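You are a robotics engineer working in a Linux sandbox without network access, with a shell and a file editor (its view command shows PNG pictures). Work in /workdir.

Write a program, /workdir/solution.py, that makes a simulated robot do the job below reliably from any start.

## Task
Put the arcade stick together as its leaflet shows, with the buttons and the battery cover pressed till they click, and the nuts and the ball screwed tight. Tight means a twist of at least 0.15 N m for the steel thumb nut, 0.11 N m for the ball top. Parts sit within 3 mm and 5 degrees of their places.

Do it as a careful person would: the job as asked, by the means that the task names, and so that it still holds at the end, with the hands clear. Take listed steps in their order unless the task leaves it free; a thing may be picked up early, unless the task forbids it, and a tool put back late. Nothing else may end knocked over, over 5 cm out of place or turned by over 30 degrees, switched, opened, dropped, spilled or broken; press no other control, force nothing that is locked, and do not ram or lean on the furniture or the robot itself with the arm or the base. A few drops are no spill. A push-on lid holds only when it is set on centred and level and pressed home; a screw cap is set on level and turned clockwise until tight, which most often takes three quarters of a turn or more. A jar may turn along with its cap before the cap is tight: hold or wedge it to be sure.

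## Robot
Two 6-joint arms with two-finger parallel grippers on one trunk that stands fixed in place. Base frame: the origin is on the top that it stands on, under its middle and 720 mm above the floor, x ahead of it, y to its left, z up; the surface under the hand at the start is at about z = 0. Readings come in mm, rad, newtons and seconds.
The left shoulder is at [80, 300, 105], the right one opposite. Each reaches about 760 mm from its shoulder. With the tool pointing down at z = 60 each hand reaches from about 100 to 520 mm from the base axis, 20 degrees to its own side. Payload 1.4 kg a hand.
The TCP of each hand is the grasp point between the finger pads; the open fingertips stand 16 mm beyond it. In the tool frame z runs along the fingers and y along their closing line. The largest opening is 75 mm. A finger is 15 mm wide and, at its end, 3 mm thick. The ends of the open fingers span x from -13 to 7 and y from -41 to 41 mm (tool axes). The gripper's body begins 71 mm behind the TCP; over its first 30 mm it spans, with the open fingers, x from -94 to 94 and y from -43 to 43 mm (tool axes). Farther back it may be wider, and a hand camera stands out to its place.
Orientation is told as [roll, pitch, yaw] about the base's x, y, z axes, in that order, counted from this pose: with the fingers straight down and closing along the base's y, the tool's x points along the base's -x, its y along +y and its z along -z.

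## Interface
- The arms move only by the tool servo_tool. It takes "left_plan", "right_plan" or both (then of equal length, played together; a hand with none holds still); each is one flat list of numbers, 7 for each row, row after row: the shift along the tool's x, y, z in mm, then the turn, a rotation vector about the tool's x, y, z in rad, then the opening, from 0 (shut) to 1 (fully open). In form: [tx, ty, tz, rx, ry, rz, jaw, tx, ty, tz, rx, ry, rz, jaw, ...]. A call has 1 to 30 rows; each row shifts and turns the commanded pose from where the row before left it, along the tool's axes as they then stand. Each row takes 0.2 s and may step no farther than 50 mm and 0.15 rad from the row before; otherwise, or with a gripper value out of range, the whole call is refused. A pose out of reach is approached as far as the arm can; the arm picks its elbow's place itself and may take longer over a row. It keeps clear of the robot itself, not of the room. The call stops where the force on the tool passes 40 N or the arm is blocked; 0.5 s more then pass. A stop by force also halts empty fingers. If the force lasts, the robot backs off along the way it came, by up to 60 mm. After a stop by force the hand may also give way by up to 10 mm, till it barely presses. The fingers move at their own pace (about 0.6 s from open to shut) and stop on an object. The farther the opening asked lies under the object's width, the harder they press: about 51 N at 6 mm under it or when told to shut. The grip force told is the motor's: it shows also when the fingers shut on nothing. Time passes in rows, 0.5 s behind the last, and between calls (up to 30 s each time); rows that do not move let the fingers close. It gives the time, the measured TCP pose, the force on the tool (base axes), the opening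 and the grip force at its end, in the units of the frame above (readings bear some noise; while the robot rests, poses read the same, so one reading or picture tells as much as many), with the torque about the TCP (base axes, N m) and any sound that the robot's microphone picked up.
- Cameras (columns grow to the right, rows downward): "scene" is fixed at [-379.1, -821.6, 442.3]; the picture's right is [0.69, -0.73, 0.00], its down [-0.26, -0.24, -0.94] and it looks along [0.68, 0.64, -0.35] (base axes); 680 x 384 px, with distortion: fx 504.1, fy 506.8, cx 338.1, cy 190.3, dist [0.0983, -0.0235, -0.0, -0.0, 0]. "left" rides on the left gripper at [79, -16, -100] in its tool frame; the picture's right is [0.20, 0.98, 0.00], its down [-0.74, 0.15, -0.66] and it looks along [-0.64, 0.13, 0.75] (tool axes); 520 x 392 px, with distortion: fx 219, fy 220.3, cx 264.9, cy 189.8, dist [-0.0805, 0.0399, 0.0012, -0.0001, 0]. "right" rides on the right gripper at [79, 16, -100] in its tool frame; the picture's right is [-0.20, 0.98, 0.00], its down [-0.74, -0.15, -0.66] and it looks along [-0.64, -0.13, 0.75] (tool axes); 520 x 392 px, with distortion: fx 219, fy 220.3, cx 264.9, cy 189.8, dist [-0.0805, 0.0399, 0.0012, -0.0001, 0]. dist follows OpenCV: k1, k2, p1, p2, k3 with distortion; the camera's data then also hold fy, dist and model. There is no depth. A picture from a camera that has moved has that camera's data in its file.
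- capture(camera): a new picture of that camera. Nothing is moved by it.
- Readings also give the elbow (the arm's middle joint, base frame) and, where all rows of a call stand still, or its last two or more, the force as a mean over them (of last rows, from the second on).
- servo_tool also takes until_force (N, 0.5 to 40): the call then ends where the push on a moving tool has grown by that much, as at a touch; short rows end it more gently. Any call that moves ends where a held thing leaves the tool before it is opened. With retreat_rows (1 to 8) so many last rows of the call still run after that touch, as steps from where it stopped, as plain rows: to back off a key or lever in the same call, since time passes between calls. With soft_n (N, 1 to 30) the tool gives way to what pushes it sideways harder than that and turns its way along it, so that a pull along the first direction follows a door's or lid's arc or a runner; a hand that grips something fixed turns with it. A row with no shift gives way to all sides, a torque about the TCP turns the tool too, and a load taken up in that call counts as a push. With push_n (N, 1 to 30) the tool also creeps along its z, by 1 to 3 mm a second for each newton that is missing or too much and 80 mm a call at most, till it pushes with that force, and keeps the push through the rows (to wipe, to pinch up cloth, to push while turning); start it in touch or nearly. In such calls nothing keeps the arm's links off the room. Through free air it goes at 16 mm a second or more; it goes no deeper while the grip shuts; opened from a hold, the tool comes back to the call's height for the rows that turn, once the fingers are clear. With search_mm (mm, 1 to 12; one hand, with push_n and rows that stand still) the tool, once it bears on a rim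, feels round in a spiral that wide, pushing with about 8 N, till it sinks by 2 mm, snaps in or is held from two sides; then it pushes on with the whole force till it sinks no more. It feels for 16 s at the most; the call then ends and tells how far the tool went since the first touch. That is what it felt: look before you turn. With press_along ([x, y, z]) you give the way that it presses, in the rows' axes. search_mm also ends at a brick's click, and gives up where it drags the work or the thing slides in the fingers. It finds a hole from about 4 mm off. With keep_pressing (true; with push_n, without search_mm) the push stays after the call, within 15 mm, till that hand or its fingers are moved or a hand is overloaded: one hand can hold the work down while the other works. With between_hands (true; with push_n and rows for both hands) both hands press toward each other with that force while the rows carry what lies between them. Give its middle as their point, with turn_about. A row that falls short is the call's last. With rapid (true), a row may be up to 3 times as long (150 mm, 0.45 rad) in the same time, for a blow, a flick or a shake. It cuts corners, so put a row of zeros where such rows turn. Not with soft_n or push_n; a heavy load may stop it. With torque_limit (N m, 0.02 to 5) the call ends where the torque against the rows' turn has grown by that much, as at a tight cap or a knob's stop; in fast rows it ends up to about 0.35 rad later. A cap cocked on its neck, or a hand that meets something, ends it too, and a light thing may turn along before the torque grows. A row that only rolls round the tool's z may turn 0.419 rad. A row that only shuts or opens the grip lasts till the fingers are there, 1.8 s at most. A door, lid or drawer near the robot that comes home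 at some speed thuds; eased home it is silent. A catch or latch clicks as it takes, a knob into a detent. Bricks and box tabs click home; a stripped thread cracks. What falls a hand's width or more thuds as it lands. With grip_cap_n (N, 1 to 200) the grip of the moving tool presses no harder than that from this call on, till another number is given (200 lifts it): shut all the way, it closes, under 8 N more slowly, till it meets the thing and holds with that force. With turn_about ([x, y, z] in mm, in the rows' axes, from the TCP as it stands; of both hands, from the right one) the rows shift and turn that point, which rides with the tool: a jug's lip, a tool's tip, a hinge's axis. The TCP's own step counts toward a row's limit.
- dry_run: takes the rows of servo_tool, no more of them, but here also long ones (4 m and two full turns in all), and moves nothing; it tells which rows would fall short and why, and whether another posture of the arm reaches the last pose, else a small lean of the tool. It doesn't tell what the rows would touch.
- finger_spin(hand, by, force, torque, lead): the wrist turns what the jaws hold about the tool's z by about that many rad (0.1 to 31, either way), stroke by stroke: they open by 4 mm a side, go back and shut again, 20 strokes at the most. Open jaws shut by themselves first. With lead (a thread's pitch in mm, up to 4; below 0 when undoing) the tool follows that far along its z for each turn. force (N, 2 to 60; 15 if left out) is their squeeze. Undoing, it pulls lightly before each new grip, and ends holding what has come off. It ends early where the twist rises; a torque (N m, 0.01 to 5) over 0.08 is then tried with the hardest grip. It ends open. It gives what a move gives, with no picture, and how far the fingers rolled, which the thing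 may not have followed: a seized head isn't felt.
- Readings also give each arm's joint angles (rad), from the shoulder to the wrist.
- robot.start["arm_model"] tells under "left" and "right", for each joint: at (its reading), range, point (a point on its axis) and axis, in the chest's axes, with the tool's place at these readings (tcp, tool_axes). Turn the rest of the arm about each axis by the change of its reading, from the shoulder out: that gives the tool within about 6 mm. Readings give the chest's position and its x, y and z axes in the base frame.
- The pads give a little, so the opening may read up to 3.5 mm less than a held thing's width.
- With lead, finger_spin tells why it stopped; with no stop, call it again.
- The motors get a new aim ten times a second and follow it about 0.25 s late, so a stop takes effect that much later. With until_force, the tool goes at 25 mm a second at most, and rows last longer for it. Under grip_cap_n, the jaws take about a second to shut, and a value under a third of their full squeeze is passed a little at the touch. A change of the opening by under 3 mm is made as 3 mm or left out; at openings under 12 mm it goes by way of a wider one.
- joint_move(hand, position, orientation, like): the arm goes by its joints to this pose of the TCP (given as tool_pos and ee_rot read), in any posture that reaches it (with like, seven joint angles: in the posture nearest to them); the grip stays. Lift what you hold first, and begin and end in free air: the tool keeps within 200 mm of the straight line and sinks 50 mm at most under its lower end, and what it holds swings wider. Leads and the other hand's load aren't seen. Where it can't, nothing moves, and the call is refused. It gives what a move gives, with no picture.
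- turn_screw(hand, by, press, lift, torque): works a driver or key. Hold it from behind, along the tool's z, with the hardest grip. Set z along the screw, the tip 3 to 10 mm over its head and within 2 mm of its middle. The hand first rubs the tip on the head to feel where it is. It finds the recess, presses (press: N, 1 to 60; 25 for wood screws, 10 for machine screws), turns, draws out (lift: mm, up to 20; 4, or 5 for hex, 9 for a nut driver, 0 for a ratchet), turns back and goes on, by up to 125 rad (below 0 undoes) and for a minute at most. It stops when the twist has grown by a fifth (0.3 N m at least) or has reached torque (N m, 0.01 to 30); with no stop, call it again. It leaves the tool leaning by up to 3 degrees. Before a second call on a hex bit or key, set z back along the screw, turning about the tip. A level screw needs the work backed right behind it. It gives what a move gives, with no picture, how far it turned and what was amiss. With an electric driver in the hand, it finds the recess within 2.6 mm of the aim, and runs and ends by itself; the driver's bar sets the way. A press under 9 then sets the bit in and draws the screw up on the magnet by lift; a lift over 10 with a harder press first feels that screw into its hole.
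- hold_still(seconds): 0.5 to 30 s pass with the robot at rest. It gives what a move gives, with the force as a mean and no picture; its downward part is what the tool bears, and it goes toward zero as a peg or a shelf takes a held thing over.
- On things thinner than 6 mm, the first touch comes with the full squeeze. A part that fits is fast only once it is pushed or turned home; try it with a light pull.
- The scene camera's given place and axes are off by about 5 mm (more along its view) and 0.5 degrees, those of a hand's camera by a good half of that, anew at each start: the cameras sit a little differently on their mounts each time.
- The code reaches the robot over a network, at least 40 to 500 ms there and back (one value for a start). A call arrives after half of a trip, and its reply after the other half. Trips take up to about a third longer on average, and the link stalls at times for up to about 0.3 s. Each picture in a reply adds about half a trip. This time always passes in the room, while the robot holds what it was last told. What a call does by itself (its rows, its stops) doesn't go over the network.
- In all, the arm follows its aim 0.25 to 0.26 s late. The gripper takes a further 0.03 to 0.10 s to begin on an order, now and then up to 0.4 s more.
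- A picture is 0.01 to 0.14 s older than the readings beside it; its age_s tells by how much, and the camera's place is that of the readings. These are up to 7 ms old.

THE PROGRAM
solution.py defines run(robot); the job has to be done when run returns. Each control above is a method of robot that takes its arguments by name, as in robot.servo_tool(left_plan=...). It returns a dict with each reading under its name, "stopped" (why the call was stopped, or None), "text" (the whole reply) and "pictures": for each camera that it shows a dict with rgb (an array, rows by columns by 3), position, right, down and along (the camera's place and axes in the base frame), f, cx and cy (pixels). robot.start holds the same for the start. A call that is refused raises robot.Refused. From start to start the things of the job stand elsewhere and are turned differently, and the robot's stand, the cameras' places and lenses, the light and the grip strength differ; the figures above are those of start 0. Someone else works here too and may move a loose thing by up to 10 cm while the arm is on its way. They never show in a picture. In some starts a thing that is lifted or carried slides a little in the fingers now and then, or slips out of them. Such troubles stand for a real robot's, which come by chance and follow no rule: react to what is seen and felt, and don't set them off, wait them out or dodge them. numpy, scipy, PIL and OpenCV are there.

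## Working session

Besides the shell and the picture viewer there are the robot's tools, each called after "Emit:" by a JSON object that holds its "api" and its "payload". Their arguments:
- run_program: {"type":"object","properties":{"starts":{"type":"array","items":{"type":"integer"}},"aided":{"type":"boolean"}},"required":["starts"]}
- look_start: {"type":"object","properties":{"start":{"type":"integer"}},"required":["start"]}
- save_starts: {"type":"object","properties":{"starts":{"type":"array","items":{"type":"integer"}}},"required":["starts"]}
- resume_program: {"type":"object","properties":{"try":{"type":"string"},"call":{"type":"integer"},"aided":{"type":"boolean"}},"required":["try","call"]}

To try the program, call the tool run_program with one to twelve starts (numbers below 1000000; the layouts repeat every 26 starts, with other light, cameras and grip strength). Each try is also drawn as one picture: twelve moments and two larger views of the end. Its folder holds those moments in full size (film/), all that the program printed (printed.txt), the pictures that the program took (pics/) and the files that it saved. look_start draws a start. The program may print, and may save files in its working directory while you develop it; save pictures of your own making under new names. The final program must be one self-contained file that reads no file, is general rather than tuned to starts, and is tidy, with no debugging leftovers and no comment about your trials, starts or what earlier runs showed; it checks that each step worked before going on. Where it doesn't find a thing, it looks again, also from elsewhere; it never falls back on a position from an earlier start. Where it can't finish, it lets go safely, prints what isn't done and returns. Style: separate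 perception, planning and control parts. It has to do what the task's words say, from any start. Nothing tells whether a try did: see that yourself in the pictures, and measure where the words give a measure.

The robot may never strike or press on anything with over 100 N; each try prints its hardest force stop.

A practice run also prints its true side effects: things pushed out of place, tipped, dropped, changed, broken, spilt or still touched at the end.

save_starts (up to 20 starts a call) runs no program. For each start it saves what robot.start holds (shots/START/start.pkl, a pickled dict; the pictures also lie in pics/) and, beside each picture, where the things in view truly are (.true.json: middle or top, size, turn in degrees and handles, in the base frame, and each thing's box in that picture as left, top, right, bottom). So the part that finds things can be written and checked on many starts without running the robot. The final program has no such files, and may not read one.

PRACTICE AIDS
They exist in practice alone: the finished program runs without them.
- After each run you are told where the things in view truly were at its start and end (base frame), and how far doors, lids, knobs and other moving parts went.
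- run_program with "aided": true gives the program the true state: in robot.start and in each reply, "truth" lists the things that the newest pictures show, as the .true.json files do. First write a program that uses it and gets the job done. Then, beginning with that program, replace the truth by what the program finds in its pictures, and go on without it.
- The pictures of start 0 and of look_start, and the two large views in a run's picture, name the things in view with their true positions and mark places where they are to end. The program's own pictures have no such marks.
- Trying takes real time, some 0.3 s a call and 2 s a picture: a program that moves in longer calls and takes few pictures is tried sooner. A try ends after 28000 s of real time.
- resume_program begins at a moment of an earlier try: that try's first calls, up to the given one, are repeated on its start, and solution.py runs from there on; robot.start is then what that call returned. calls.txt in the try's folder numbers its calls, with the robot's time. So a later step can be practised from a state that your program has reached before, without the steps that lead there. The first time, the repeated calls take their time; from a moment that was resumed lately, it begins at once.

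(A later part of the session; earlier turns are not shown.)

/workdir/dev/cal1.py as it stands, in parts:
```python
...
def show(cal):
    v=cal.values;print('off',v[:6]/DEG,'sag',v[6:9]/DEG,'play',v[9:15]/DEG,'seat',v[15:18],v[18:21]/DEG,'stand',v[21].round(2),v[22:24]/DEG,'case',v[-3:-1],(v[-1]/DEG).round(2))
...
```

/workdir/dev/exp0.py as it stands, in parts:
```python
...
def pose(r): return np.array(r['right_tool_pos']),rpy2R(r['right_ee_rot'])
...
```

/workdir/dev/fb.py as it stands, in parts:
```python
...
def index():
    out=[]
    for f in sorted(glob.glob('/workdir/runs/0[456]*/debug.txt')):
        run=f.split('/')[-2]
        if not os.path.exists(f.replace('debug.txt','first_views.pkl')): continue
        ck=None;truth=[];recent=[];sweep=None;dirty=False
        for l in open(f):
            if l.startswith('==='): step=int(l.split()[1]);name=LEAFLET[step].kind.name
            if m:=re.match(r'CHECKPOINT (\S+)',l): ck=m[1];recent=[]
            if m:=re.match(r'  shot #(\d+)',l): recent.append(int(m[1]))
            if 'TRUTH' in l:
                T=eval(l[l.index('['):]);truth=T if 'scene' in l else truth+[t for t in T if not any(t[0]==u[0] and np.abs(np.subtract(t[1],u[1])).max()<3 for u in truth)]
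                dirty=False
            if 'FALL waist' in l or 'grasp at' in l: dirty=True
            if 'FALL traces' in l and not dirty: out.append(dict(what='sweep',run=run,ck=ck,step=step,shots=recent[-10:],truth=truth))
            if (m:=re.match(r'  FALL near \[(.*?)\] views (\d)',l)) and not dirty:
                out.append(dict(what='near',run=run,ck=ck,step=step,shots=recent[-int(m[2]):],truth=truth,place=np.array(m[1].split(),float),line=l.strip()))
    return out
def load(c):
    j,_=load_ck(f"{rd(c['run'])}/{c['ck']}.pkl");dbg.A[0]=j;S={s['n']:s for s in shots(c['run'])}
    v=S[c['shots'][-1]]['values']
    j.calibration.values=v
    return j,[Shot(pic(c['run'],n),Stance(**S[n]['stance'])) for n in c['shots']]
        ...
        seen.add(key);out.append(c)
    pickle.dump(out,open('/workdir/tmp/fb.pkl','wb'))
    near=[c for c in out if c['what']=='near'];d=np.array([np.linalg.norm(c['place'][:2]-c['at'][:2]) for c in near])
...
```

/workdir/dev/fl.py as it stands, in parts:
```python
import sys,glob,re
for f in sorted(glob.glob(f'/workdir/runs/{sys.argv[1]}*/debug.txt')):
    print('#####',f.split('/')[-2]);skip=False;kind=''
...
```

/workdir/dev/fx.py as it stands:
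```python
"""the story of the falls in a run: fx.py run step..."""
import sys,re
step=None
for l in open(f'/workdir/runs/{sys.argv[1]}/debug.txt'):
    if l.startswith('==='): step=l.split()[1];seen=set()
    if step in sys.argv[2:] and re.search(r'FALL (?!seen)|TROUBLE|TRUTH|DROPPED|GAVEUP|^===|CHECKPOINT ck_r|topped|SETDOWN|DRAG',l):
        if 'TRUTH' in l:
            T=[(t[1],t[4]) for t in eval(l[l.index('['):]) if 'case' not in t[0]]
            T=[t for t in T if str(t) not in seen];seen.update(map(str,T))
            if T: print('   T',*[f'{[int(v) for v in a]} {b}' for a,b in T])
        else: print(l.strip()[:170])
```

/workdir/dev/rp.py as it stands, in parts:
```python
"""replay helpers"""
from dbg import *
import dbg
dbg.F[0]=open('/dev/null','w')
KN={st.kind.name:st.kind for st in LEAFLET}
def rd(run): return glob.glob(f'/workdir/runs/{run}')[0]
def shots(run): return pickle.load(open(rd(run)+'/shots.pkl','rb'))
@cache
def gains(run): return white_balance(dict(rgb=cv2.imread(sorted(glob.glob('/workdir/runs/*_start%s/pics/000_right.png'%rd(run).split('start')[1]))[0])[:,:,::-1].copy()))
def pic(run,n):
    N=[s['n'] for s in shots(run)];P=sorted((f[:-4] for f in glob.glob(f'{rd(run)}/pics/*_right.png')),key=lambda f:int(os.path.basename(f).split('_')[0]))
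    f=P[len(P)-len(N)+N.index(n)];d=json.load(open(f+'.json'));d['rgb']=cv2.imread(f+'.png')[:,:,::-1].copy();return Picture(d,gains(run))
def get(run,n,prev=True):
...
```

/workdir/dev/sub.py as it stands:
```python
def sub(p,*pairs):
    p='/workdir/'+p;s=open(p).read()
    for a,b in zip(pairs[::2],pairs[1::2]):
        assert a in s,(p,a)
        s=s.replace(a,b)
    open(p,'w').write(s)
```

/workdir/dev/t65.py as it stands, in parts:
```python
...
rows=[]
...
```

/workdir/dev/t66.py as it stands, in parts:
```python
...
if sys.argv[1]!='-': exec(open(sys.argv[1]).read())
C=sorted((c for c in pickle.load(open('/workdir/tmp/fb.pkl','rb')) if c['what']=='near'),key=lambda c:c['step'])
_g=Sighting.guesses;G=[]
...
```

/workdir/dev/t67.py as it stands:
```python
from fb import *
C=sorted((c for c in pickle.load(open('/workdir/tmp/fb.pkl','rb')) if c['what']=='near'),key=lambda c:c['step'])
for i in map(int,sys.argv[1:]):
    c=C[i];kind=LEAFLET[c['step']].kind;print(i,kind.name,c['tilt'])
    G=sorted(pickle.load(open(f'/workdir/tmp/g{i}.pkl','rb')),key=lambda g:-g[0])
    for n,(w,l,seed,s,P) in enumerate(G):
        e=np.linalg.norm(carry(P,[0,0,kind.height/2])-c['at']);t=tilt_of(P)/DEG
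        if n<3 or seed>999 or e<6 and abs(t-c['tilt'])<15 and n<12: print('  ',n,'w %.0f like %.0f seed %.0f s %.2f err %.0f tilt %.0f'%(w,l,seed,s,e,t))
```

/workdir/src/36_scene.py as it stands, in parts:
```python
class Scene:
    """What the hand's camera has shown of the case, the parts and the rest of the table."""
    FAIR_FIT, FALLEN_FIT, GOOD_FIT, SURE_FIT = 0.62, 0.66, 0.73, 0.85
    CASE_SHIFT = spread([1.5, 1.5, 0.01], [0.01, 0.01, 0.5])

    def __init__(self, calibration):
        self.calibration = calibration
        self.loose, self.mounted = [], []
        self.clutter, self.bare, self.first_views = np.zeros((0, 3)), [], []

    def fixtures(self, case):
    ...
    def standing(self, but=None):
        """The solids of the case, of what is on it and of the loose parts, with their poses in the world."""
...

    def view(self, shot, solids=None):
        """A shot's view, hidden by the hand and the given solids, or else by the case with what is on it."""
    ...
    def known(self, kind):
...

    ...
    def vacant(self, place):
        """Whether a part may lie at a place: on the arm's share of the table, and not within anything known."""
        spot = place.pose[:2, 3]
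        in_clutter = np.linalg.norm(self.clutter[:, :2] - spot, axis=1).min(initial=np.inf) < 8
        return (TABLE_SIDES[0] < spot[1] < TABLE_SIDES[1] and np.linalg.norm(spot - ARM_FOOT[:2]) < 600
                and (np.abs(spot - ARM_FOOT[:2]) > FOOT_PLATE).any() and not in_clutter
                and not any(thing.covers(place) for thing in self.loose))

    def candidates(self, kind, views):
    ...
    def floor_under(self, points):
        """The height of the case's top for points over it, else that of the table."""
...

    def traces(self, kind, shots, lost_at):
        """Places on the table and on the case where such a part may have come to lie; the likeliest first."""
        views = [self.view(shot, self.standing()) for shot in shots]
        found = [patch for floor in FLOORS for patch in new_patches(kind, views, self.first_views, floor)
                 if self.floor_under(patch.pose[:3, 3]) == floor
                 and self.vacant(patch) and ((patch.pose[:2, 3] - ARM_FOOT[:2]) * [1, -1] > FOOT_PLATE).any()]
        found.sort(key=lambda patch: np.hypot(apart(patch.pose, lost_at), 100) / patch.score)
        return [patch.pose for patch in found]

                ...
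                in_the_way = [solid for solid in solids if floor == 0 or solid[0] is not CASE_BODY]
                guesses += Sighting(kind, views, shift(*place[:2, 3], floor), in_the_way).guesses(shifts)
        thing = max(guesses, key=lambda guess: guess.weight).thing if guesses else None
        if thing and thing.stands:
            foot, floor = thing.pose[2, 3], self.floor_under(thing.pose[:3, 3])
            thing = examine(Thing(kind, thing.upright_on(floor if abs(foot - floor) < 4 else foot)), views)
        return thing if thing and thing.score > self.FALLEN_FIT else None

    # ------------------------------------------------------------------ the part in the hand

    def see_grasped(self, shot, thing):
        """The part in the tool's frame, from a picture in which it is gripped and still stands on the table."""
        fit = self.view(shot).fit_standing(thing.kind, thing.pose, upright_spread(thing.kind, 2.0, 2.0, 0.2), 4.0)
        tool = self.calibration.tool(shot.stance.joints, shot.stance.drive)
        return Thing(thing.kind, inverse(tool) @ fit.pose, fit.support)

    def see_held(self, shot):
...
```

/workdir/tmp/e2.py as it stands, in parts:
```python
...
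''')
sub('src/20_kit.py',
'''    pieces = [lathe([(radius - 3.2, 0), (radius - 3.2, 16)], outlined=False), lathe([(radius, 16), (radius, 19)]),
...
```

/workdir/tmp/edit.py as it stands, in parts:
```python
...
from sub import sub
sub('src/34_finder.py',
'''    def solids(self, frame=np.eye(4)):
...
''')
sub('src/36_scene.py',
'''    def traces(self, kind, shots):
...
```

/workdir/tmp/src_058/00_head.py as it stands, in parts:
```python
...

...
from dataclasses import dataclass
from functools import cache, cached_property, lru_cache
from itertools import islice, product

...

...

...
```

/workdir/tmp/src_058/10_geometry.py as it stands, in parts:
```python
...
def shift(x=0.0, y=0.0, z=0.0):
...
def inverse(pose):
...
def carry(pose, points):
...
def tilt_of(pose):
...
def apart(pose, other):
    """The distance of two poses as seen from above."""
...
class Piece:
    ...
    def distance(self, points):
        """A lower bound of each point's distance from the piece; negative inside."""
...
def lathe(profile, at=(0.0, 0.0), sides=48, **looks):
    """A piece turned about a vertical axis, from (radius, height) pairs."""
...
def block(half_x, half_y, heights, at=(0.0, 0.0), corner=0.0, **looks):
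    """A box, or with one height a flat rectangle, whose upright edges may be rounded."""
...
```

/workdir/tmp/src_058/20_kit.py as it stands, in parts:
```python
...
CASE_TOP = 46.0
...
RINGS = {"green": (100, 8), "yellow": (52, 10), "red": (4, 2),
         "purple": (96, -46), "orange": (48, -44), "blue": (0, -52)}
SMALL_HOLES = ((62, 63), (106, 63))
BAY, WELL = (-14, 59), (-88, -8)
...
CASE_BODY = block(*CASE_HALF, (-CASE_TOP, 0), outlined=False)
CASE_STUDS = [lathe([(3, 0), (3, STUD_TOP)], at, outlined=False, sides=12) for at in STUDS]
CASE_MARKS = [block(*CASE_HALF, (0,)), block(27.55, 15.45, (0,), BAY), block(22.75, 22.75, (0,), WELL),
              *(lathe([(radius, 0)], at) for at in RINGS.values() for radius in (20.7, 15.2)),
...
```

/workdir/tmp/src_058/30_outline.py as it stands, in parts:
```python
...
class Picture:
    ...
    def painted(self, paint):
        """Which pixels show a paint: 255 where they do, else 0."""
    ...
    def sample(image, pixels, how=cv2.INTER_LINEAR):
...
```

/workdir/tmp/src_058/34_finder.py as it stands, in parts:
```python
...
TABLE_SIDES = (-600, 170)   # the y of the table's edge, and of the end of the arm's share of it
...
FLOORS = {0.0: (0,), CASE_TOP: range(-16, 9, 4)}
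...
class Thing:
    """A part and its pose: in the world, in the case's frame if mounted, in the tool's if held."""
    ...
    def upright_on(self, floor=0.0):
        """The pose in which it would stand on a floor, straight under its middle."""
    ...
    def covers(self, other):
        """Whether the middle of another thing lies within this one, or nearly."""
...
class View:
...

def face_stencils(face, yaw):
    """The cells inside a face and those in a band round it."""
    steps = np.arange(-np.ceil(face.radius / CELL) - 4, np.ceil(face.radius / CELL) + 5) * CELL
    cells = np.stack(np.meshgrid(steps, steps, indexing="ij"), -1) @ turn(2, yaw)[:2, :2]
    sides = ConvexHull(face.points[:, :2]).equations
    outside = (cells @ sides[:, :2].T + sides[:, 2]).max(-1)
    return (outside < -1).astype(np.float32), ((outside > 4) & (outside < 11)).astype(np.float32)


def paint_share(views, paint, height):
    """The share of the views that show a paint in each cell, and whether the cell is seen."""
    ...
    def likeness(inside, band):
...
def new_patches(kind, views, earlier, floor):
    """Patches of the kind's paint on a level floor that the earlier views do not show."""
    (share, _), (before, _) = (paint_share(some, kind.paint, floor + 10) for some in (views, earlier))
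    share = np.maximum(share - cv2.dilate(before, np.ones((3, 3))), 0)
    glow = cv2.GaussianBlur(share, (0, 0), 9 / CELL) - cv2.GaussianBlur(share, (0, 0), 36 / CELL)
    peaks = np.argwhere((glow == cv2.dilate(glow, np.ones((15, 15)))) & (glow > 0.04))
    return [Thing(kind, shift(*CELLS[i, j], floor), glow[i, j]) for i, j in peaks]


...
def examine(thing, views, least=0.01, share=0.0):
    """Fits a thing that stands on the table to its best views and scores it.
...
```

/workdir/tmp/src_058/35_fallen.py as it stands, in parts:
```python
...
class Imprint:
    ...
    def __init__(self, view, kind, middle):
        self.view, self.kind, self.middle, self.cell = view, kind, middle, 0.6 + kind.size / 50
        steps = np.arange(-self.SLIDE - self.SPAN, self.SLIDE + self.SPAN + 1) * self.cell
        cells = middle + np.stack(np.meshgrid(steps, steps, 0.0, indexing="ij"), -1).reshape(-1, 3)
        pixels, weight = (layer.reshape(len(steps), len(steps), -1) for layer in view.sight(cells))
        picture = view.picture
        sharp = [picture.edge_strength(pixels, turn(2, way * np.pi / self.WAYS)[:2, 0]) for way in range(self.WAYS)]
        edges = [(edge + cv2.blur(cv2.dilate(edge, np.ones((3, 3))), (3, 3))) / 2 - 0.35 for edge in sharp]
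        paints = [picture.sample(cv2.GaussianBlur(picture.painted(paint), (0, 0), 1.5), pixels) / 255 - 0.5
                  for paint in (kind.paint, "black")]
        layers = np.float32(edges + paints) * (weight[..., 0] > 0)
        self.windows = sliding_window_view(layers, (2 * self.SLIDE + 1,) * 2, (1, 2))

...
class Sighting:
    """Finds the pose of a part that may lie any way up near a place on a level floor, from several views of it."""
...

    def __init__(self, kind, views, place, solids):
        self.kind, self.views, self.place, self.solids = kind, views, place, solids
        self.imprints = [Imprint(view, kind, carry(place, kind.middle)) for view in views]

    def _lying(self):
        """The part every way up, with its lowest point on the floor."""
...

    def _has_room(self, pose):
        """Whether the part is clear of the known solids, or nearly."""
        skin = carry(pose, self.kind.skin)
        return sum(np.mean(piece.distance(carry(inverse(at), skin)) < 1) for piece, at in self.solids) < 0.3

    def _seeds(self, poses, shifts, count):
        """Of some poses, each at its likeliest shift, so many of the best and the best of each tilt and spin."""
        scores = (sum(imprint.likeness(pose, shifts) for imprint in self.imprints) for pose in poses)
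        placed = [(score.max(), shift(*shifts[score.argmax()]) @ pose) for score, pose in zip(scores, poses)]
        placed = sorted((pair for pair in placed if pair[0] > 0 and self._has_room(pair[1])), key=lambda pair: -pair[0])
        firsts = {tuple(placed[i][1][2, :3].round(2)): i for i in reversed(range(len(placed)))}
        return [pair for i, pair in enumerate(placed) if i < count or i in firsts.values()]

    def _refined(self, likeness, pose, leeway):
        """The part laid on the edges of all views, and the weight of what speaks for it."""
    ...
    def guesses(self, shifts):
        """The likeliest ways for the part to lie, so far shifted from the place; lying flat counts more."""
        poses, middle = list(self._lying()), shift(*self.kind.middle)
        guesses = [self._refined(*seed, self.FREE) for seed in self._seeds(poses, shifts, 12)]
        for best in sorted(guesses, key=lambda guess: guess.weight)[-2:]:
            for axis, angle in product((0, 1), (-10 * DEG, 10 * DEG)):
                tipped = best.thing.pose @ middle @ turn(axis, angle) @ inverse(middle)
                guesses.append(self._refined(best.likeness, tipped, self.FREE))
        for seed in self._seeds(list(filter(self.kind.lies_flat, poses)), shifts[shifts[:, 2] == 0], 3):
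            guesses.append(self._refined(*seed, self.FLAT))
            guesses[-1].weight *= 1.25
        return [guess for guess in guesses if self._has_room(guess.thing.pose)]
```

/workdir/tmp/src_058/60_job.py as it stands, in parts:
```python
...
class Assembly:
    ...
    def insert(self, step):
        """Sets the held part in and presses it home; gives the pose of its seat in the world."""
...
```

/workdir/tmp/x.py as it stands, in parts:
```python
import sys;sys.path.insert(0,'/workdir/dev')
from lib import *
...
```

```bash
cd /workdir && python dev/fx.py 058_start142 6 8; python dev/fx.py 058_start143 10 11; python dev/fx.py 058_start147 7; python dev/fx.py 058_start141 1 2 4 7 10 | grep -B6 -A3 topped; grep -n -A14 'FALL waist' runs/058_start144/debug.txt | sed -n 1,16p | cut -c1-200;  grep -n -A12 'FALL waist' runs/058_start146/debug.txt | cut -c1-200; cat src/50_arm.py
```

```text
=== 6 red button t 113.3
DROPPED row 9 of 10 [ 281.7 -204.9  144.8] yaw -169.9 tilt 179.7
TROUBLE practice: 6 red button slipped
   T [-62, -160, 16] 80
CHECKPOINT ck_r1 call 117
FALL traces [[258, -206, 46]] 1
FALL near [ 258. -206.   46.] views 4 -> [ 277.8 -200.9   49. ] tilt 156 s 0.67 #161
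FALL waist lean 20 rel 136 roll 21 open 48
TROUBLE the red button slipped out of the fingers
CHECKPOINT ck_r2 call 181
FALL traces [[258, -206, 46]] 1
FALL near [ 258. -206.   46.] views 4 -> [ 278.7 -200.9   49. ] tilt 155 s 0.69 #223
FALL waist lean 40 rel 116 roll -5 open 48
TROUBLE the red button slipped out of the fingers
CHECKPOINT ck_r3 call 239
FALL traces [[258, -206, 46]] 1
FALL near [ 258. -206.   46.] views 4 -> [ 278.9 -206.3   51.5] tilt 161 s 0.68 #281
FALL waist lean 40 rel 121 roll -40 open 48
TROUBLE the red button slipped out of the fingers
CHECKPOINT ck_r4 call 296
FALL traces [[258, -206, 46]] 1
FALL near [ 258. -206.   46.] views 4 -> [ 278.3 -205.9   48.9] tilt 150 s 0.72 #338
FALL waist lean 40 rel 110 roll -35 open 48
TROUBLE the red button slipped out of the fingers
CHECKPOINT ck_r5 call 353
FALL traces [[258, -206, 46]] 1
FALL near [ 258. -206.   46.] views 4 -> [ 278.5 -206.2   47.9] tilt 148 s 0.67 #395
FALL waist lean 40 rel 108 roll -30 open 48
TROUBLE the red button slipped out of the fingers
TROUBLE the red button could not be set in
GAVEUP the red button could not be set in
GAVEUP the red button could not be set in
=== 8 orange button t 587.1
DROPPED row 12 of 14 [ 233.1 -241.1  145.9] yaw 70.3 tilt 179.9
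TROUBLE practice: 8 orange button slipped
   T [61, -46, 16] 80
CHECKPOINT ck_r6 call 437
FALL traces [] 0
TROUBLE the orange button is not in sight
GAVEUP the orange button is not in sight
=== 10 joystick unit t 73.0
DROPPED row 11 of 13 [349.9 -72.1 152.2] yaw 95.6 tilt 165.2
TROUBLE practice: 10 joystick unit slipped
   T [354, -168, 64] 121
CHECKPOINT ck_r1 call 90
FALL traces [[357, -176, 46], [459, -152, 0], [417, -176, 46], [471, -197, 0], [258, -167, 46], [261, -263, 46]] 6
FALL near [ 357. -176.   46.] views 4 -> [ 357.  -168.    64.2] tilt 120 s 0.82 #132
FALL waist lean 40 rel 80 roll 54 open 75
TROUBLE the arm was stopped (something is in the way)
TROUBLE no joystick unit stands on the table
   T [363, -154, 66] 117
CHECKPOINT ck_r2 call 184
FALL traces [[372, -155, 46], [261, -269, 46], [459, -125, 0], [255, -173, 46], [303, -29, 46], [483, -176, 0]] 6
FALL near [ 372. -155.   46.] views 4 -> [ 366.8 -153.8   65.3] tilt 117 s 0.84 #226
FALL waist lean 40 rel 77 roll 52 open 75
FALL put [ 169.5 -124.5   45.4] tilt 38 s 1.00
   T [141, -101, 38] 0
FALL near [ 169. -125.    0.] views 4 -> [ 145.4 -100.7   37.6] tilt 0 s 0.98 #273
FALL again [ 145.4 -100.7   37.6] tilt 0 s 0.98
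FALL RECOVERED joystick unit
=== 11 thumb nut t 523.8
DROPPED row 7 of 9 [311.4 -47.1 153.2] yaw 81.0 tilt 163.2
TROUBLE practice: 11 thumb nut slipped
   T [390, 82, 11] 90 [390, 104, 5] 0
CHECKPOINT ck_r3 call 343
FALL traces [[312, -74, 46], [351, -74, 46], [534, -158, 0], [261, -269, 46], [258, -173, 46], [375, -248, 46], [414, -224, 46]] 7
FALL near [312. -74.  46.] views 4 -> None #385
FALL near [351. -74.  46.] views 4 -> None #397
FALL near [ 534. -158.    0.] views 4 -> None #410
FALL near [ 261. -269.   46.] views 4 -> [ 281.9 -253.7   42. ] tilt 116 s 0.69 #423
FALL waist lean 30 rel 86 roll 14 open 37
TROUBLE the thumb nut slipped out of the fingers
CHECKPOINT ck_r4 call 441
FALL traces [[312, -74, 46], [351, -74, 46], [261, -251, 46], [258, -182, 46]] 4
FALL near [312. -74.  46.] views 4 -> None #484
FALL near [351. -74.  46.] views 4 -> None #496
FALL near [ 261. -251.   46.] views 4 -> None #510
FALL near [ 258. -182.   46.] views 4 -> None #523
TROUBLE the thumb nut is not in sight
GAVEUP the thumb nut is not in sight
=== 7 purple button t 707.0
DROPPED row 10 of 12 [ 211.5 -291.7  150.7] yaw 50.1 tilt 179.1
TROUBLE practice: 7 purple button slipped
   T [116, -211, 14] 180
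CHECKPOINT ck_r4 call 558
FALL traces [[210, -308, 46]] 1
FALL near [ 210. -308.   46.] views 4 -> [ 206.6 -290.9   49.1] tilt 154 s 0.68 #602
FALL waist lean 40 rel 114 roll -103 open 48
TROUBLE the purple button slipped out of the fingers
CHECKPOINT ck_r5 call 622
FALL traces [[210, -308, 46]] 1
FALL near [ 210. -308.   46.] views 4 -> [ 206.6 -292.    49.5] tilt 156 s 0.70 #667
FALL waist lean 40 rel 116 roll 96 open 48
TROUBLE the purple button slipped out of the fingers
CHECKPOINT ck_r6 call 688
FALL traces [[210, -308, 46]] 1
FALL near [ 210. -308.   46.] views 4 -> None #731
TROUBLE the purple button is not in sight
GAVEUP the purple button is not in sight
TROUBLE practice: 2 white button slipped
   T [388, -364, 14] 80 [473, -513, 14] 0
CHECKPOINT ck_r2 call 336
FALL traces [[411, -374, 0], [552, -173, 0]] 2
FALL near [ 411. -374.    0.] views 4 -> [ 409.  -365.    14.2] tilt 77 s 0.91 #378
FALL waist lean 40 rel 37 roll 57 open 42
#399 t562 n1 tcp [ 410.7 -375.4   23.7] y46 F [0.2 0.5 0.1] Mz -0.01 w 27.5 g 2.5 {'grip_cap_n': 40.0} ['stops so far: 1, the hardest at 40 N', 'stopped in row 1 (right h
FALL put [ 286.2 -398.8   16.4] tilt 2 s 1.00
   T [259, -386, 14] 0
FALL near [ 286. -399.    0.] views 4 -> [ 280.  -387.9   14. ] tilt 0 s 0.99 #427
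512:  FALL waist lean 20 rel 61 roll -73 open 48
513-    #525 t951 n28 tcp [ 397.6 -253.1   70.1] y-65 F [ 1.1 -0.7  0.3] Mz 0.0 w 48.5 g 0.0  
514-    #527 t954 n4 tcp [ 395.  -254.2   59.5] y-65 F [1.2 0.9 9.2] Mz -0.02 w 48.5 g 0.1  
515-    #529 t956 n3 tcp [ 394.4 -253.    59.7] y-65 F [ 0.1  1.  10.6] Mz -0.05 w 48.5 g 0.0  
516-    #532 t960 n3 tcp [ 394.6 -254.1   59. ] y-65 F [-2.3 -0.5 11.7] Mz -0.03 w 48.5 g 0.1  
517-    #534 t962 n3 tcp [ 394.6 -253.7   58.5] y-65 F [-1.7  0.  17.1] Mz 0.0 w 48.5 g 0.8  
518-    #536 t964 n3 tcp [ 394.7 -253.8   57.8] y-65 F [-2.7  1.3 19.4] Mz -0.03 w 48.5 g 0.5  
519-  settled 0.8 6.1
520-    #538 t968 n8 tcp [ 392.5 -253.6   51.6] y-64 F [-2.7  3.5 38.5] Mz -0.18 w 48.6 g 0.6  
521-  TROUBLE the arm was stopped (something is in the way)
522-    #540 t970 n5 tcp [ 393.8 -253.8  116.4] y-63 F [-2.5 -1.4 -1.4] Mz -0.02 w 48.5 g 0.0  
523-    #542 t975 n14 tcp [ 378.9 -234.8  149.3] y11 F [-1.4 -0.7 -0.2] Mz 0.05 w 0.0 g 0.0  
524-  shot #544
525-  case [ 0.17 -0.16 -0.12  0.   -0.01 -0.06] places 1
526-  stock 11 / 9
--
184:  FALL waist lean 40 rel 77 roll 37 open 75
185-    #185 t368 n15 tcp [ 291.2 -204.1  111.5] y60 F [ 0.7 -0.3  1.5] Mz 0.03 w 75.0 g 0.1  
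186-    #187 t370 n4 tcp [ 293.5 -203.6   98.9] y60 F [-0.2 -0.1  3.5] Mz -0.03 w 75.0 g 0.0  
187-    #189 t372 n2 tcp [ 293.8 -203.2   98.2] y60 F [ 0.5 -2.3  6.8] Mz -0.03 w 75.0 g 0.1  
188-    #191 t375 n2 tcp [ 293.6 -202.9   98. ] y60 F [-2.3 -1.4  6.4] Mz -0.02 w 75.0 g 0.0  
189-    #193 t377 n2 tcp [ 287.8 -205.5   87.1] y59 F [0.1 0.2 1.1] Mz 0.04 w 75.0 g 0.1  
190-    #196 t380 n3 tcp [ 286.6 -205.3   87.9] y60 F [ 0.2 -0.8  0. ] Mz 0.01 w 75.0 g 0.0  
191-  settled 4.1 -6.0
192-    #198 t383 n6 tcp [ 286.5 -205.6   60.8] y60 F [ 0.1 -1.2  1. ] Mz 0.03 w 75.0 g 0.1  
193-    #200 t385 n2 tcp [ 290.8 -204.5   64.5] y60 F [ 0.  -0.7  0.4] Mz 0.0 w 75.0 g 0.0  
194-  settled 0.7 0.7
195-    #202 t390 n1 tcp [ 292.1 -203.2   65.8] y60 F [1.9 0.7 0.5] Mz -0.03 w 8.0 g 42.6 {'grip_cap_n': 40.0} 
196-    #203 t391 n3 tcp [ 284.6 -205.4   72.7] y60 F [-0.6 -0.1 -4.2] Mz 0.0 w 8.0 g 41.7  


# ========================================================================= control

class Arm:
    """Moves the right arm by its joints, and makes up for their friction and softness."""
    DEAD_BAND = np.array([5, 10, 10, 9, 8, 6]) * 1e-3
    STIFFNESS = np.array([80, 80, 80, 10, 10, 10]) * 1e3

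    def __init__(self, robot, calibration):
        self.robot, self.calibration = robot, calibration
        self.clicks, self.gains = 0, white_balance(robot.start["pictures"]["right"])
        self._take(robot.start)
        self.aim, self.opening = self.joints.copy(), min(self.width, FULL_OPENING)
        self.bias, self.dead_band = np.zeros(6), self.DEAD_BAND.copy()
        self.idle_force = 4.0   # what the force reads in free air

    def _take(self, reply):
        self.reply, self.rests = reply, False
        self.joints, self.width = read_joints(reply), reply["right_width"]
        self.force, self.twist = np.array(reply["right_contact_force"], float), reply["right_wrist_torque"][2]
        self._listen(reply)

    def _listen(self, reply):
        self.clicks += "snap" in reply["text"]
        return reply

    @property
    def stance(self):
        return Stance(self.joints, np.clip((self.aim - self.bias - self.joints) / self.dead_band, -1, 1), self.width)

    @property
    def tool(self):
        return self.calibration.tool(self.joints, self.stance.drive)

    def _plan(self, aims):
        poses = tool_at(np.vstack([self.aim, *aims]))
        rows = np.c_[step_of(inverse(poses[:-1]) @ poses[1:]), np.full(len(aims), self.opening / FULL_OPENING)]
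        return rows.round(6).ravel().tolist()

    def send(self, aims, opening=None, **options):
        """Plays one row for each aim; tells why it was stopped, if it was."""
        self.opening = self.opening if opening is None else float(np.clip(opening, 0, FULL_OPENING))
        for first in range(0, len(aims), 30):
            part = aims[first:first + 30]
            self._take(self.robot.servo_tool(right_plan=self._plan(part), **options))
            self.aim = part[-1]
            stopped = self.reply["stopped"] or ("out of reach" if "out of reach" in self.reply["text"] else None)
            if stopped:
                self.aim, self.bias = self.joints.copy(), np.zeros(6)
                return stopped
        return None

    def may_pass(self, waypoints, opening=None):
        """Asks the robot whether the arm keeps clear of itself; it judges by the opening as that stands."""
        if opening is not None and abs(opening - self.opening) > 3:
            self.grip(opening)
        aims = [self.aim]
        for goal in waypoints:
            aims += list(np.linspace(aims[-1], goal + self.bias, int(np.abs(goal - aims[-1]).max() / 0.6) + 2)[1:])
        return "fall short" not in self.robot.dry_run(right_plan=self._plan(aims[1:][-30:]))["text"]

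    @staticmethod
    def _between(start, end, pace):
        """Rows along a straight line of the joints, no more than the pace apart."""
        poses = tool_at(np.linspace(start, end, 9))
        steps = step_of(inverse(poses[:-1]) @ poses[1:])
        size = 8 * max(np.linalg.norm(steps[:, :3], axis=1).max() / pace,
                       np.linalg.norm(steps[:, 3:], axis=1).max() / 0.14)
        return list(np.linspace(start, end, int(size) + 2)[1:])

    def _wind_up(self, joints, push):
        """How far the aim must lie beyond the joints for the tool to push down with a force."""
        return -push * jacobian(lambda q: tool_at(q)[2, 3], joints) / self.STIFFNESS

    def move(self, waypoints, opening=None, pace=40.0, push=0.0, touching=False, **options):
        """Goes through joint readings, and at the last of them pushes down with a force."""
        wanted, aims = self.joints, [self.aim]
        for goal in waypoints:
            start, way = wanted, np.clip((goal - wanted) / 0.003, -1, 1)
            for wanted in self._between(start, goal, pace):
                aims += self._between(aims[-1], wanted + self.bias + way * self.dead_band, 45.0)
        if push:
            aims += self._between(aims[-1], aims[-1] + self._wind_up(wanted, push), 8.0)
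        before = self.joints
        stopped = self.send(aims[1:], opening, **options)
        if stopped or touching or push:
            return stopped
        self.rest()
        force, usual = np.linalg.norm(self.force), self.idle_force
        self.idle_force += 0.1 * (force - usual)
        if force > 8 + 2.5 * usual:
            return "something is in the way"
        lag, moved = self.aim - self.joints, (self.joints - before) * way > 0.003
        surprise = moved * (lag - way * self.dead_band - self.bias)
        self.dead_band = np.clip(self.dead_band + 0.08 * surprise * way, 0.002, 0.04)
        self.bias = np.clip(self.bias + 0.45 * surprise, lag - 1.2 * self.dead_band, lag + 1.2 * self.dead_band)
        return None

    def rest(self):
        """Waits till the arm has stopped swaying."""
        for _ in range(6):
            if not self.rests:
                before = self.joints
                self._take(self.robot.hold_still(seconds=0.5))
                self.rests = np.abs(self.joints - before).max() < 0.002

    def relax(self):
        """Takes the load off whatever the tool bears on."""
        self.move([self.joints], touching=True)

    def grip(self, opening, **options):
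        return self.send([self.aim], opening, **options)

    def capture(self):
        self.rest()
        return Picture(self._listen(self.robot.capture(camera="right"))["pictures"]["right"], self.gains)
```

```bash
cd /workdir && cp tmp/fb.pkl tmp/fb_old.pkl && python - <<'EOF'
import sys;sys.path.insert(0,'/workdir/dev')
from sub import sub
sub('dev/fb.py',"glob.glob('/workdir/runs/0[456]*/debug.txt')","glob.glob(f'/workdir/runs/{sys.argv[1]}*/debug.txt')",
"pickle.dump(out,open('/workdir/tmp/fb.pkl','wb'))","old=[c for c in pickle.load(open('/workdir/tmp/fb.pkl','rb')) if not c['run'].startswith(sys.argv[1])];pickle.dump(old+out,open('/workdir/tmp/fb.pkl','wb'))")
for f in ('t64','t65','t66','t67','t68'):
    sub(f'dev/{f}.py',"key=lambda c:c['step'])","key=lambda c:(max('057',c['run'][:3]),c['step']))")
EOF
OMP_NUM_THREADS=1 python dev/fb.py 058 && python - <<'EOF'
import pickle,numpy as np
C=sorted((c for c in pickle.load(open('/workdir/tmp/fb.pkl','rb')) if c['what']=='near'),key=lambda c:(max('057',c['run'][:3]),c['step']))
for i,c in enumerate(C):
    d=np.linalg.norm(c['place'][:2]-c['at'][:2])
    if c['run']>'058' and (d<70)==('None' in c['line']): print(i,c['run'],c['step'],c['at'].round(),c['tilt'],c['line'][10:])
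print(len(C))
EOF
sed -n 196,225p runs/058_start146/debug.txt | cut -c1-190
```

```text
81 sweeps 29 near<30 30 30-70 3 far 19
194 058_start144 2 [ 449. -391.   14.] 80 [ 453. -395.    0.] views 4 -> None #326
200 058_start142 6 [ -60. -164.   16.] 80 [ 258. -206.   46.] views 4 -> [ 277.8 -200.9   49. ] tilt 156 s 0.67 #161
204 058_start147 7 [ 117. -209.   14.] 180 [ 210. -308.   46.] views 4 -> [ 206.6 -290.9   49.1] tilt 154 s 0.68 #602
227 058_start143 11 [397.  81.  11.] 90 [ 261. -269.   46.] views 4 -> [ 281.9 -253.7   42. ] tilt 116 s 0.69 #423
234
    #203 t391 n3 tcp [ 284.6 -205.4   72.7] y60 F [-0.6 -0.1 -4.2] Mz 0.0 w 8.0 g 41.7  
  TROUBLE the hand finds no way to a place
    #205 t394 n3 tcp [ 284.6 -208.2  145.4] y60 F [-2.3  0.6 -4.3] Mz -0.05 w 8.0 g 41.7  
  TROUBLE the hand finds no way to a place
    #208 t397 n1 tcp [ 284.2 -207.5  147.6] y60 F [-1.   0.1 -1.6] Mz 0.01 w 8.0 g 42.0  
    #210 t404 n24 tcp [ 299.5 -125.6  145.4] y-82 F [ 0.3 -0.4 -0.6] Mz -0.01 w 8.0 g 41.2 part [ 2.3  5.3 48.1]  
  shot #212
  case None places 1
    #213 t409 n18 tcp [323.7 -74.4 158. ] y19 F [ 1.1  1.6 -0.2] Mz -0.04 w 8.0 g 41.7  
  shot #216
  case [-0.85 -0.29 -0.3  -0.02  0.08  0.09] places 1
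  held SLID [-51.96  -0.36  22.45] axis [55.8  1.3] 0.74
    #217 t417 n20 tcp [ 299.5 -129.1  123.5] y-87 F [-2.1 -4.5 12.6] Mz 0.23 w 8.0 g 41.8 part [ 0.8  2.6 22. ]  
  shot #220
  case [ 1.51 -0.37 -0.47  0.   -0.03 -0.02] places 1
  held same
    #221 t421 n4 tcp [ 301.6 -132.9  126.5] y-89 F [-3.6 -8.5 19. ] Mz -0.04 w 8.0 g 42.0 part [ 2.3  3.9 25.6]  
  TROUBLE the arm was stopped (something is in the way)
    #223 t423 n2 tcp [ 304.5 -133.8  137.3] y-88 F [-1.6  1.5 -2.2] Mz -0.02 w 8.0 g 42.0 part [ 4.5  7.  36.1]  
  TROUBLE the hand finds no way to a place
    #226 t427 n1 tcp [ 303.3 -133.7  146.4] y-87 F [ 0.  -0.4 -2.7] Mz -0.02 w 8.0 g 41.9 part [ 4.9  6.9 45. ]  
    #228 t429 n3 tcp [ 299.1 -128.6  143.5] y-86 F [ 0.2  1.1 -2.9] Mz -0.03 w 8.0 g 41.7 part [ 1.8  3.1 41.7]  
  shot #230
  case [ 1.01 -0.94 -0.07  0.04  0.02  0.04] places 1
  held same
    #231 t432 n4 tcp [ 297.9 -130.   125.6] y-87 F [-0.7 -2.7  9.5] Mz 0.16 w 8.0 g 41.7 part [ 0.9  1.4 24.2]  
  shot #234
  case [ 0.74 -0.09 -0.12  0.01 -0.   -0.03] places 1
  held same
    #235 t437 n4 tcp [ 301.3 -132.9  127.4] y-89 F [-3.9 -9.8 20.7] Mz -0.06 w 8.0 g 42.2 part [ 1.7  3.4 26.5]  
```

```bash
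cd /workdir && OMP_NUM_THREADS=1 python dev/t66.py - 194 200 204 227 && python dev/t67.py 194 && OMP_NUM_THREADS=1 python dev/t65.py 194 200 227
```

```text
194 white button [ 449. -391.   14.] 80 off 5 z0 | err 40 tilt 121 s 0.42 t 4 WRONG
200 red button [ -60. -164.   16.] 80 off 321 z46 | err 341 tilt 156 s 0.67 t 5 WRONG
204 purple button [ 117. -209.   14.] 180 off 136 z46 | err 126 tilt 154 s 0.68 t 7 WRONG
227 thumb nut [397.  81.  11.] 90 off 376 z46 | err 355 tilt 116 s 0.69 t 5 WRONG
0.62 right 0 wrong 3; 0.66 right 0 wrong 3; 0.7 right 0 wrong 0; 0.73 right 0 wrong 0; of 4 t 5.0
194 white button 80
   0 w -3 like 51 seed 117 s 0.42 err 40 tilt 121
   1 w -7 like 27 seed 134 s 0.45 err 37 tilt 132
   2 w -7 like 51 seed 105 s 0.40 err 36 tilt 107
```

View /workdir/tmp/m.png

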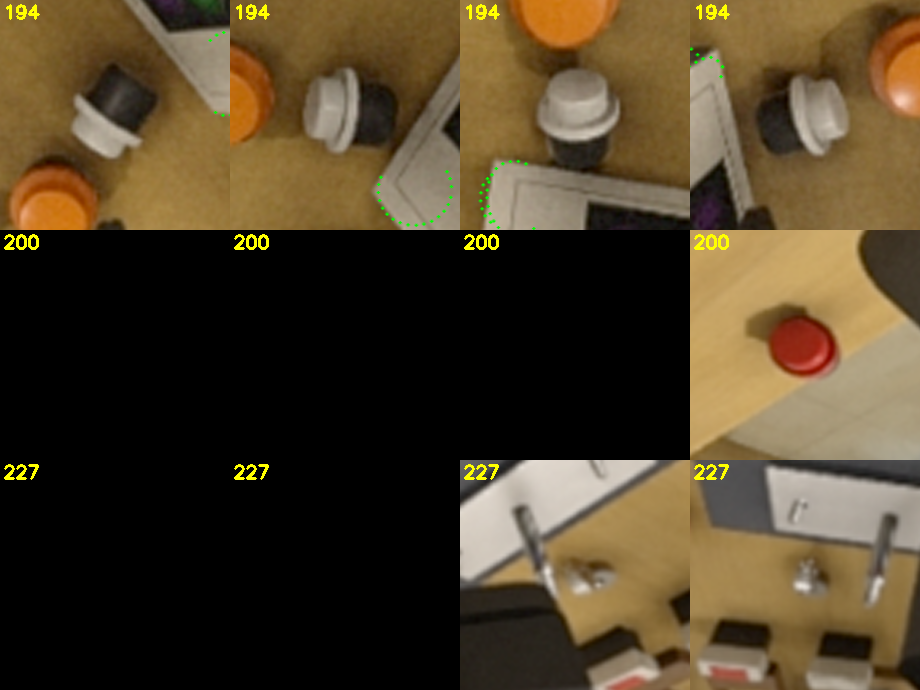

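```bash
cd /workdir && python - <<'EOF'
import sys;sys.path.insert(0,'/workdir/dev')
from sub import sub
sub('src/20_kit.py','''CASE_MARKS = [''','''CASE_HOLES = [block(27.55, 15.45, (-CASE_TOP, 9), BAY), block(22.75, 22.75, (-CASE_TOP, 9), WELL),
              *(lathe([(15.2, -CASE_TOP), (15.2, 9)], at, sides=16) for at in RINGS.values()),
              *(lathe([(11.6, -CASE_TOP), (11.6, 9)], at, sides=16) for at in SMALL_HOLES)]
CASE_MARKS = [''')
sub('src/35_fallen.py','''        paints = [picture.sample(cv2.GaussianBlur(picture.painted(paint), (0, 0), 1.5), pixels) / 255 - 0.5
                  for paint in (kind.paint, "black")]
        layers = np.float32(edges + paints) * (weight[..., 0] > 0)
''','''        own, black = (picture.sample(cv2.GaussianBlur(picture.painted(paint), (0, 0), 1.5), pixels) / 255
                      for paint in (kind.paint, "black"))
        all_over = np.maximum(0.5, 0.3 + 0.7 * cv2.GaussianBlur(own, (0, 0), kind.size / self.cell))
        layers = np.float32(edges + [own - all_over, black - 0.5]) * (weight[..., 0] > 0)
''',
'''    def __init__(self, kind, views, place, solids):
        self.kind, self.views, self.place, self.solids = kind, views, place, solids
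''','''    def __init__(self, kind, views, place, has_room):
        self.kind, self.views, self.place, self.has_room = kind, views, place, has_room
''','''    def _has_room(self, pose):
        """Whether the part is clear of the known solids, or nearly."""
        skin = carry(pose, self.kind.skin)
        return sum(np.mean(piece.distance(carry(inverse(at), skin)) < 1) for piece, at in self.solids) < 0.3

''','',
'self._has_room(pair[1])','self.has_room(pair[1])','self._has_room(guess.thing.pose)','self.has_room(guess.thing.pose)',
'''        scores = (sum(imprint.likeness(pose, shifts) for imprint in self.imprints) for pose in poses)
''','''        nearness = 1 - 0.1 * (np.hypot(*shifts.T[:2]) / self.kind.size) ** 2
        scores = (nearness * sum(imprint.likeness(pose, shifts) for imprint in self.imprints) for pose in poses)
''')
s=open('/workdir/src/36_scene.py').read()
a=s.index('    def traces(self');b=s.index('    # ------------------------------------------------------------------ the part in the hand')
s=s[:a]+'''    def beside_holes(self, points):
        """How far points are from the nearest of the case's holes."""
        points = carry(inverse(self.calibration.case()), points)
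        return np.min([hole.distance(points) for hole in CASE_HOLES], 0)

    def has_room(self, kind, pose):
        """Whether a part could lie so: neither where its twin is, nor within the case's walls."""
        case, skin = self.calibration.case(), carry(pose, kind.skin)
        twins = [twin.pose for twin in self.known(kind)] + [case @ at.pose for at in self.mounted if at.kind is kind]
        in_walls = (CASE_BODY.distance(carry(inverse(case), skin)) < -2.5) & (self.beside_holes(skin) > 2)
        return in_walls.mean() < 0.03 and all(apart(twin, pose @ shift(*kind.middle)) > 10 for twin in twins)

    def traces(self, kind, shots, lost_at):
        """Places on the table and on the case where such a part may have come to lie; the likeliest first."""
        views, high = [self.view(shot, self.standing()) for shot in shots], self.clutter[self.clutter[:, 2] > 60, :2]
        found = [patch for floor in FLOORS for patch in new_patches(kind, views, self.first_views, floor)
                 if self.floor_under(patch.pose[:3, 3]) == floor and within_reach(patch.pose[:2, 3], high)
                 and ((patch.pose[:2, 3] - ARM_FOOT[:2]) * [1, -1] > FOOT_PLATE).any()]
        found.sort(key=lambda patch: np.hypot(apart(patch.pose, lost_at), 100) / patch.score)
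        return [patch.pose for patch in found]

    def see_fallen(self, kind, shots, place):
        """The part as it lies near a place, or None if it is not there."""
        solids = [(piece, pose) for piece, pose in self.standing()
                  if apart(pose @ shift(*piece.centre), place) < 70 + kind.size + piece.radius]
        views, guesses = [self.view(shot, solids) for shot in shots], []
        steps = np.arange(-22 - 0.6 * kind.size, 22 + 0.6 * kind.size, 1.5)
        for floor, levels in FLOORS.items():
            origin = shift(*place[:2, 3], floor)
            shifts = np.array([at for at in product(steps, steps, levels) if np.hypot(*at[:2]) < steps[-1]])
            spots = carry(origin, shifts)
            shifts = shifts[(self.floor_under(spots) == floor)
                            & ((shifts[:, 2] >= 0) | (self.beside_holes(spots) < kind.size - 18))]
            if (shifts[:, 2] == 0).any():
                guesses += Sighting(kind, views, origin, partial(self.has_room, kind)).guesses(shifts)
        thing = max(guesses, key=lambda guess: guess.weight).thing if guesses else None
        if thing and thing.stands:
            foot, floor = thing.pose[2, 3], self.floor_under(thing.pose[:3, 3])
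            thing = examine(Thing(kind, thing.upright_on(floor if abs(foot - floor) < 4 else foot)), views)
        return thing if thing and thing.score > self.FALLEN_FIT else None

'''+s[b:]
open('/workdir/src/36_scene.py','w').write(s)
sub('src/36_scene.py','''        """Whether a part may lie at a place: on the arm's share of the table, and not within anything known."""
        spot = place.pose[:2, 3]
        in_clutter = np.linalg.norm(self.clutter[:, :2] - spot, axis=1).min(initial=np.inf) < 8
        return (TABLE_SIDES[0] < spot[1] < TABLE_SIDES[1] and np.linalg.norm(spot - ARM_FOOT[:2]) < 600
                and (np.abs(spot - ARM_FOOT[:2]) > FOOT_PLATE).any() and not in_clutter
                and not any(thing.covers(place) for thing in self.loose))
''','''        """Whether a part may stand at a place: within reach, and not within anything known."""
        return within_reach(place.pose[:2, 3], self.clutter[:, :2]) and not any(it.covers(place) for it in self.loose)
''','0.62, 0.66, 0.73','0.62, 0.70, 0.73')
sub('src/34_finder.py','''def face_stencils(''','''def within_reach(spot, clutter):
    """Whether a spot is on the arm's share of the table, and neither under its foot nor amid clutter."""
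    return (TABLE_SIDES[0] < spot[1] < TABLE_SIDES[1] and np.linalg.norm(spot - ARM_FOOT[:2]) < 600
            and (np.abs(spot - ARM_FOOT[:2]) > FOOT_PLATE).any()
            and np.linalg.norm(clutter - spot, axis=1).min(initial=np.inf) >= 8)


def face_stencils(''',
'''    """Patches of the kind's paint on a level floor that the earlier views do not show."""
    (share, _), (before, _) = (paint_share(some, kind.paint, floor + 10) for some in (views, earlier))
    share = np.maximum(share - cv2.dilate(before, np.ones((3, 3))), 0)
''','''    """Patches of the kind's paint on a level floor that show neither in all earlier views nor in the like ones."""
    share, *before = (paint_share(some, kind.paint, floor + 10)[0] for some in (views, earlier, earlier[:len(views)]))
    share = np.maximum(share - cv2.dilate(np.maximum(*before), np.ones((3, 3))), 0)
''')
sub('src/00_head.py','cached_property, lru_cache','cached_property, lru_cache, partial')
EOF
time OMP_NUM_THREADS=1 python dev/t66.py - 194 200 204 227 36 55 93 94 160 134 59 46 31 58 9 81;  time OMP_NUM_THREADS=1 python dev/t63.py
```

```text
194 white button [ 449. -391.   14.] 80 off 5 z0 | err 40 tilt 121 s 0.42 t 4 WRONG
200 red button [ -60. -164.   16.] 80 off 321 z46 | err 341 tilt 166 s 0.62 t 5 WRONG
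204 purple button [ 117. -209.   14.] 180 off 136 z46 | err 127 tilt 164 s 0.63 t 7 WRONG
227 thumb nut [397.  81.  11.] 90 off 376 z46 | err 354 tilt 135 s 0.00 t 4 WRONG
36 white button [ 312. -287.   54.] 40 off 3 z46 | err 2 tilt 39 s 0.94 t 6 ok
55 white button [ 355. -322.   46.] 0 off 3 z46 | err 2 tilt 0 s 0.97 t 6 ok
93 purple button [ 212. -249.   50.] 48 off 4 z46 | err 2 tilt 48 s 0.88 t 5 ok
94 purple button [ 290. -238.   53.] 29 off 3 z46 | err 0 tilt 26 s 0.74 t 5 ok
160 shaft sleeve [ 232. -114.   71.] 0 off 1 z46 | err 2 tilt 0 s 0.98 t 5 ok
134 thumb nut [ 249. -274.   11.] 90 off 5 z0 | err 3 tilt 105 s 0.68 t 5 WRONG
59 white button [ 369. -560.   14.] 80 off 346 z46 | err 999 tilt 0 s 0.00 t 3 WRONG
46 white button [231. -98.  14.] 180 off 199 z46 | err 204 tilt 110 s 0.44 t 3 WRONG
31 battery cover [ 298. -344.   53.] 0 off 20 z46 | err 0 tilt 0 s 0.96 t 20 ok
58 white button [ 369. -560.   14.] 80 off 24 z0 | err 1 tilt 79 s 0.72 t 4 ok
9 battery pack [ 342. -380.   15.] 90 off 13 z0 | err 1 tilt 176 s 0.84 t 17 WRONG
81 red button [ 308. -349.   14.] 180 off 11 z0 | err 2 tilt 136 s 0.75 t 6 WRONG
0.62 right 7 wrong 4; 0.66 right 7 wrong 3; 0.7 right 7 wrong 2; 0.73 right 6 wrong 2; of 16 t 6.5
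041_start3 ck_r3 battery pack [ 225. -592.   15.] 90 rank None of 0 999.0
045_start115 ck_r3 battery pack [ -26. -104.   15.] 90 rank None of 0 999.0
045_start115 ck_r4 battery pack [ -35. -102.   15.] 90 rank None of 0 999.0
041_start13 ck_r1 battery cover [ 117. -253.   20.] 113 rank None of 6 33.0
041_start10 ck_r1 white button [ 476. -304.   14.] 180 rank None of 3 129.0
058_start144 ck_r2 white button [ 449. -391.   14.] 80 rank 1 of 4 [  4.  -4. -14.]
041_start13 ck_r2 white button [231. -98.  14.] 180 rank 3 of 4 [ -9.  -6. -14.]
041_start13 ck_r3 green button [ 460. -482.   16.] 80 rank None of 1 54.0
058_start144 ck_r3 green button [  96. -228.   16.] 80 rank None of 0 999.0
058_start142 ck_r1 red button [ -60. -164.   16.] 80 rank None of 0 999.0
058_start147 ck_r4 purple button [ 117. -209.   14.] 180 rank None of 0 999.0
058_start142 ck_r6 orange button [ 61. -47.  16.] 80 rank None of 0 999.0
041_start2 ck_r2 joystick unit [ 276. -119.   75.] 78 rank 2 of 9 [ 33.  12. -29.]
041_start3 ck_r4 joystick unit [ 452. -144.   38.] 0 rank 1 of 7 [ 13. -26. -38.]
045_start119 ck_r1 joystick unit [ 322. -132.   84.] 0 rank 1 of 2 [-40.  10. -38.]
052_start272 ck_r1 joystick unit [ 420. -181.   38.] 0 rank None of 2 120.0
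058_start146 ck_r1 joystick unit [ 299. -189.   66.] 117 rank 2 of 4 [ 10.   7. -20.]
041_start10 ck_r5 thumb nut [ 249. -274.   11.] 90 rank 2 of 4 [  0.   5. -11.]
041_start7 ck_r4 thumb nut [181.  55.  11.] 90 rank 1 of 5 [  2.   9. -11.]
058_start143 ck_r3 thumb nut [397.  81.  11.] 90 rank 2 of 6 [  8.   4. -11.]
041_start9 ck_r4 thumb nut [372. -21.   5.] 0 rank 1 of 6 [-0.  1. -5.]
045_start108 ck_r3 thumb nut [304.  14.  11.] 90 rank 3 of 6 [  2.   8. -11.]
045_start122 ck_r2 shaft sleeve [91. 38.  8.] 90 rank None of 1 291.0
045_start128 ck_r8 dust washer [342. -56.  87.] 33 rank None of 6 227.0
041_start12 ck_r2 ball top [521.  75.  16.] 135 rank None of 1 365.0
first 85 top3 94 top6 96 of 110 mean n 2.4 t 2.6
real	0m55.699s
user	1m45.324s
sys	0m0.395s

real	2m33.873s
user	4m57.198s
sys	0m3.328s
```

```bash
cd /workdir && cat > tmp/x.py <<'EOF'
import sys;sys.path.insert(0,'/workdir/dev');sys.argv=['x','-']
from t66 import *
c=C[194];j,sh=load(c);kind=LEAFLET[c['step']].kind
print([(t.kind.name,t.pose[:2,3].round()) for t in j.scene.loose if apart(t.pose,shift(*c['place']))<90])
V=[j.scene.view(s,j.scene.standing()) for s in sh];S=Sighting(kind,V,shift(*c['place']),lambda p:True)
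I=S.imprints[0];print(I.windows.shape)
rows=[]
for I in S.imprints:
    L=np.lib.stride_tricks.as_strided(I.windows,(10,221,221),I.windows.strides[:3])
    rows.append(np.hstack([L[0],L[4],L[8],L[9]]))
cv2.imwrite('/workdir/tmp/m.png',np.clip(128+200*np.vstack(rows),0,255).astype(np.uint8))
sh_=np.array([(x,y,0.) for x in range(-10,3,1) for y in range(-2,10,1)])
for l,p in S._seeds(list(S._lying()),sh_,3)[:4]: g=S._refined(l,p,S.FREE);print(round(l),tilt_of(p)/DEG,g.weight,g.thing.score)
EOF
OMP_NUM_THREADS=1 python tmp/x.py
```

```text
[('purple button', array([ 481., -459.])), ('orange button', array([ 407., -404.]))]
(10, 121, 121, 101, 101)
4 74.99999999999999 40.39539910980798 0.9487179487179487
1 90.0 39.762927191683566 0.9491525423728814
```

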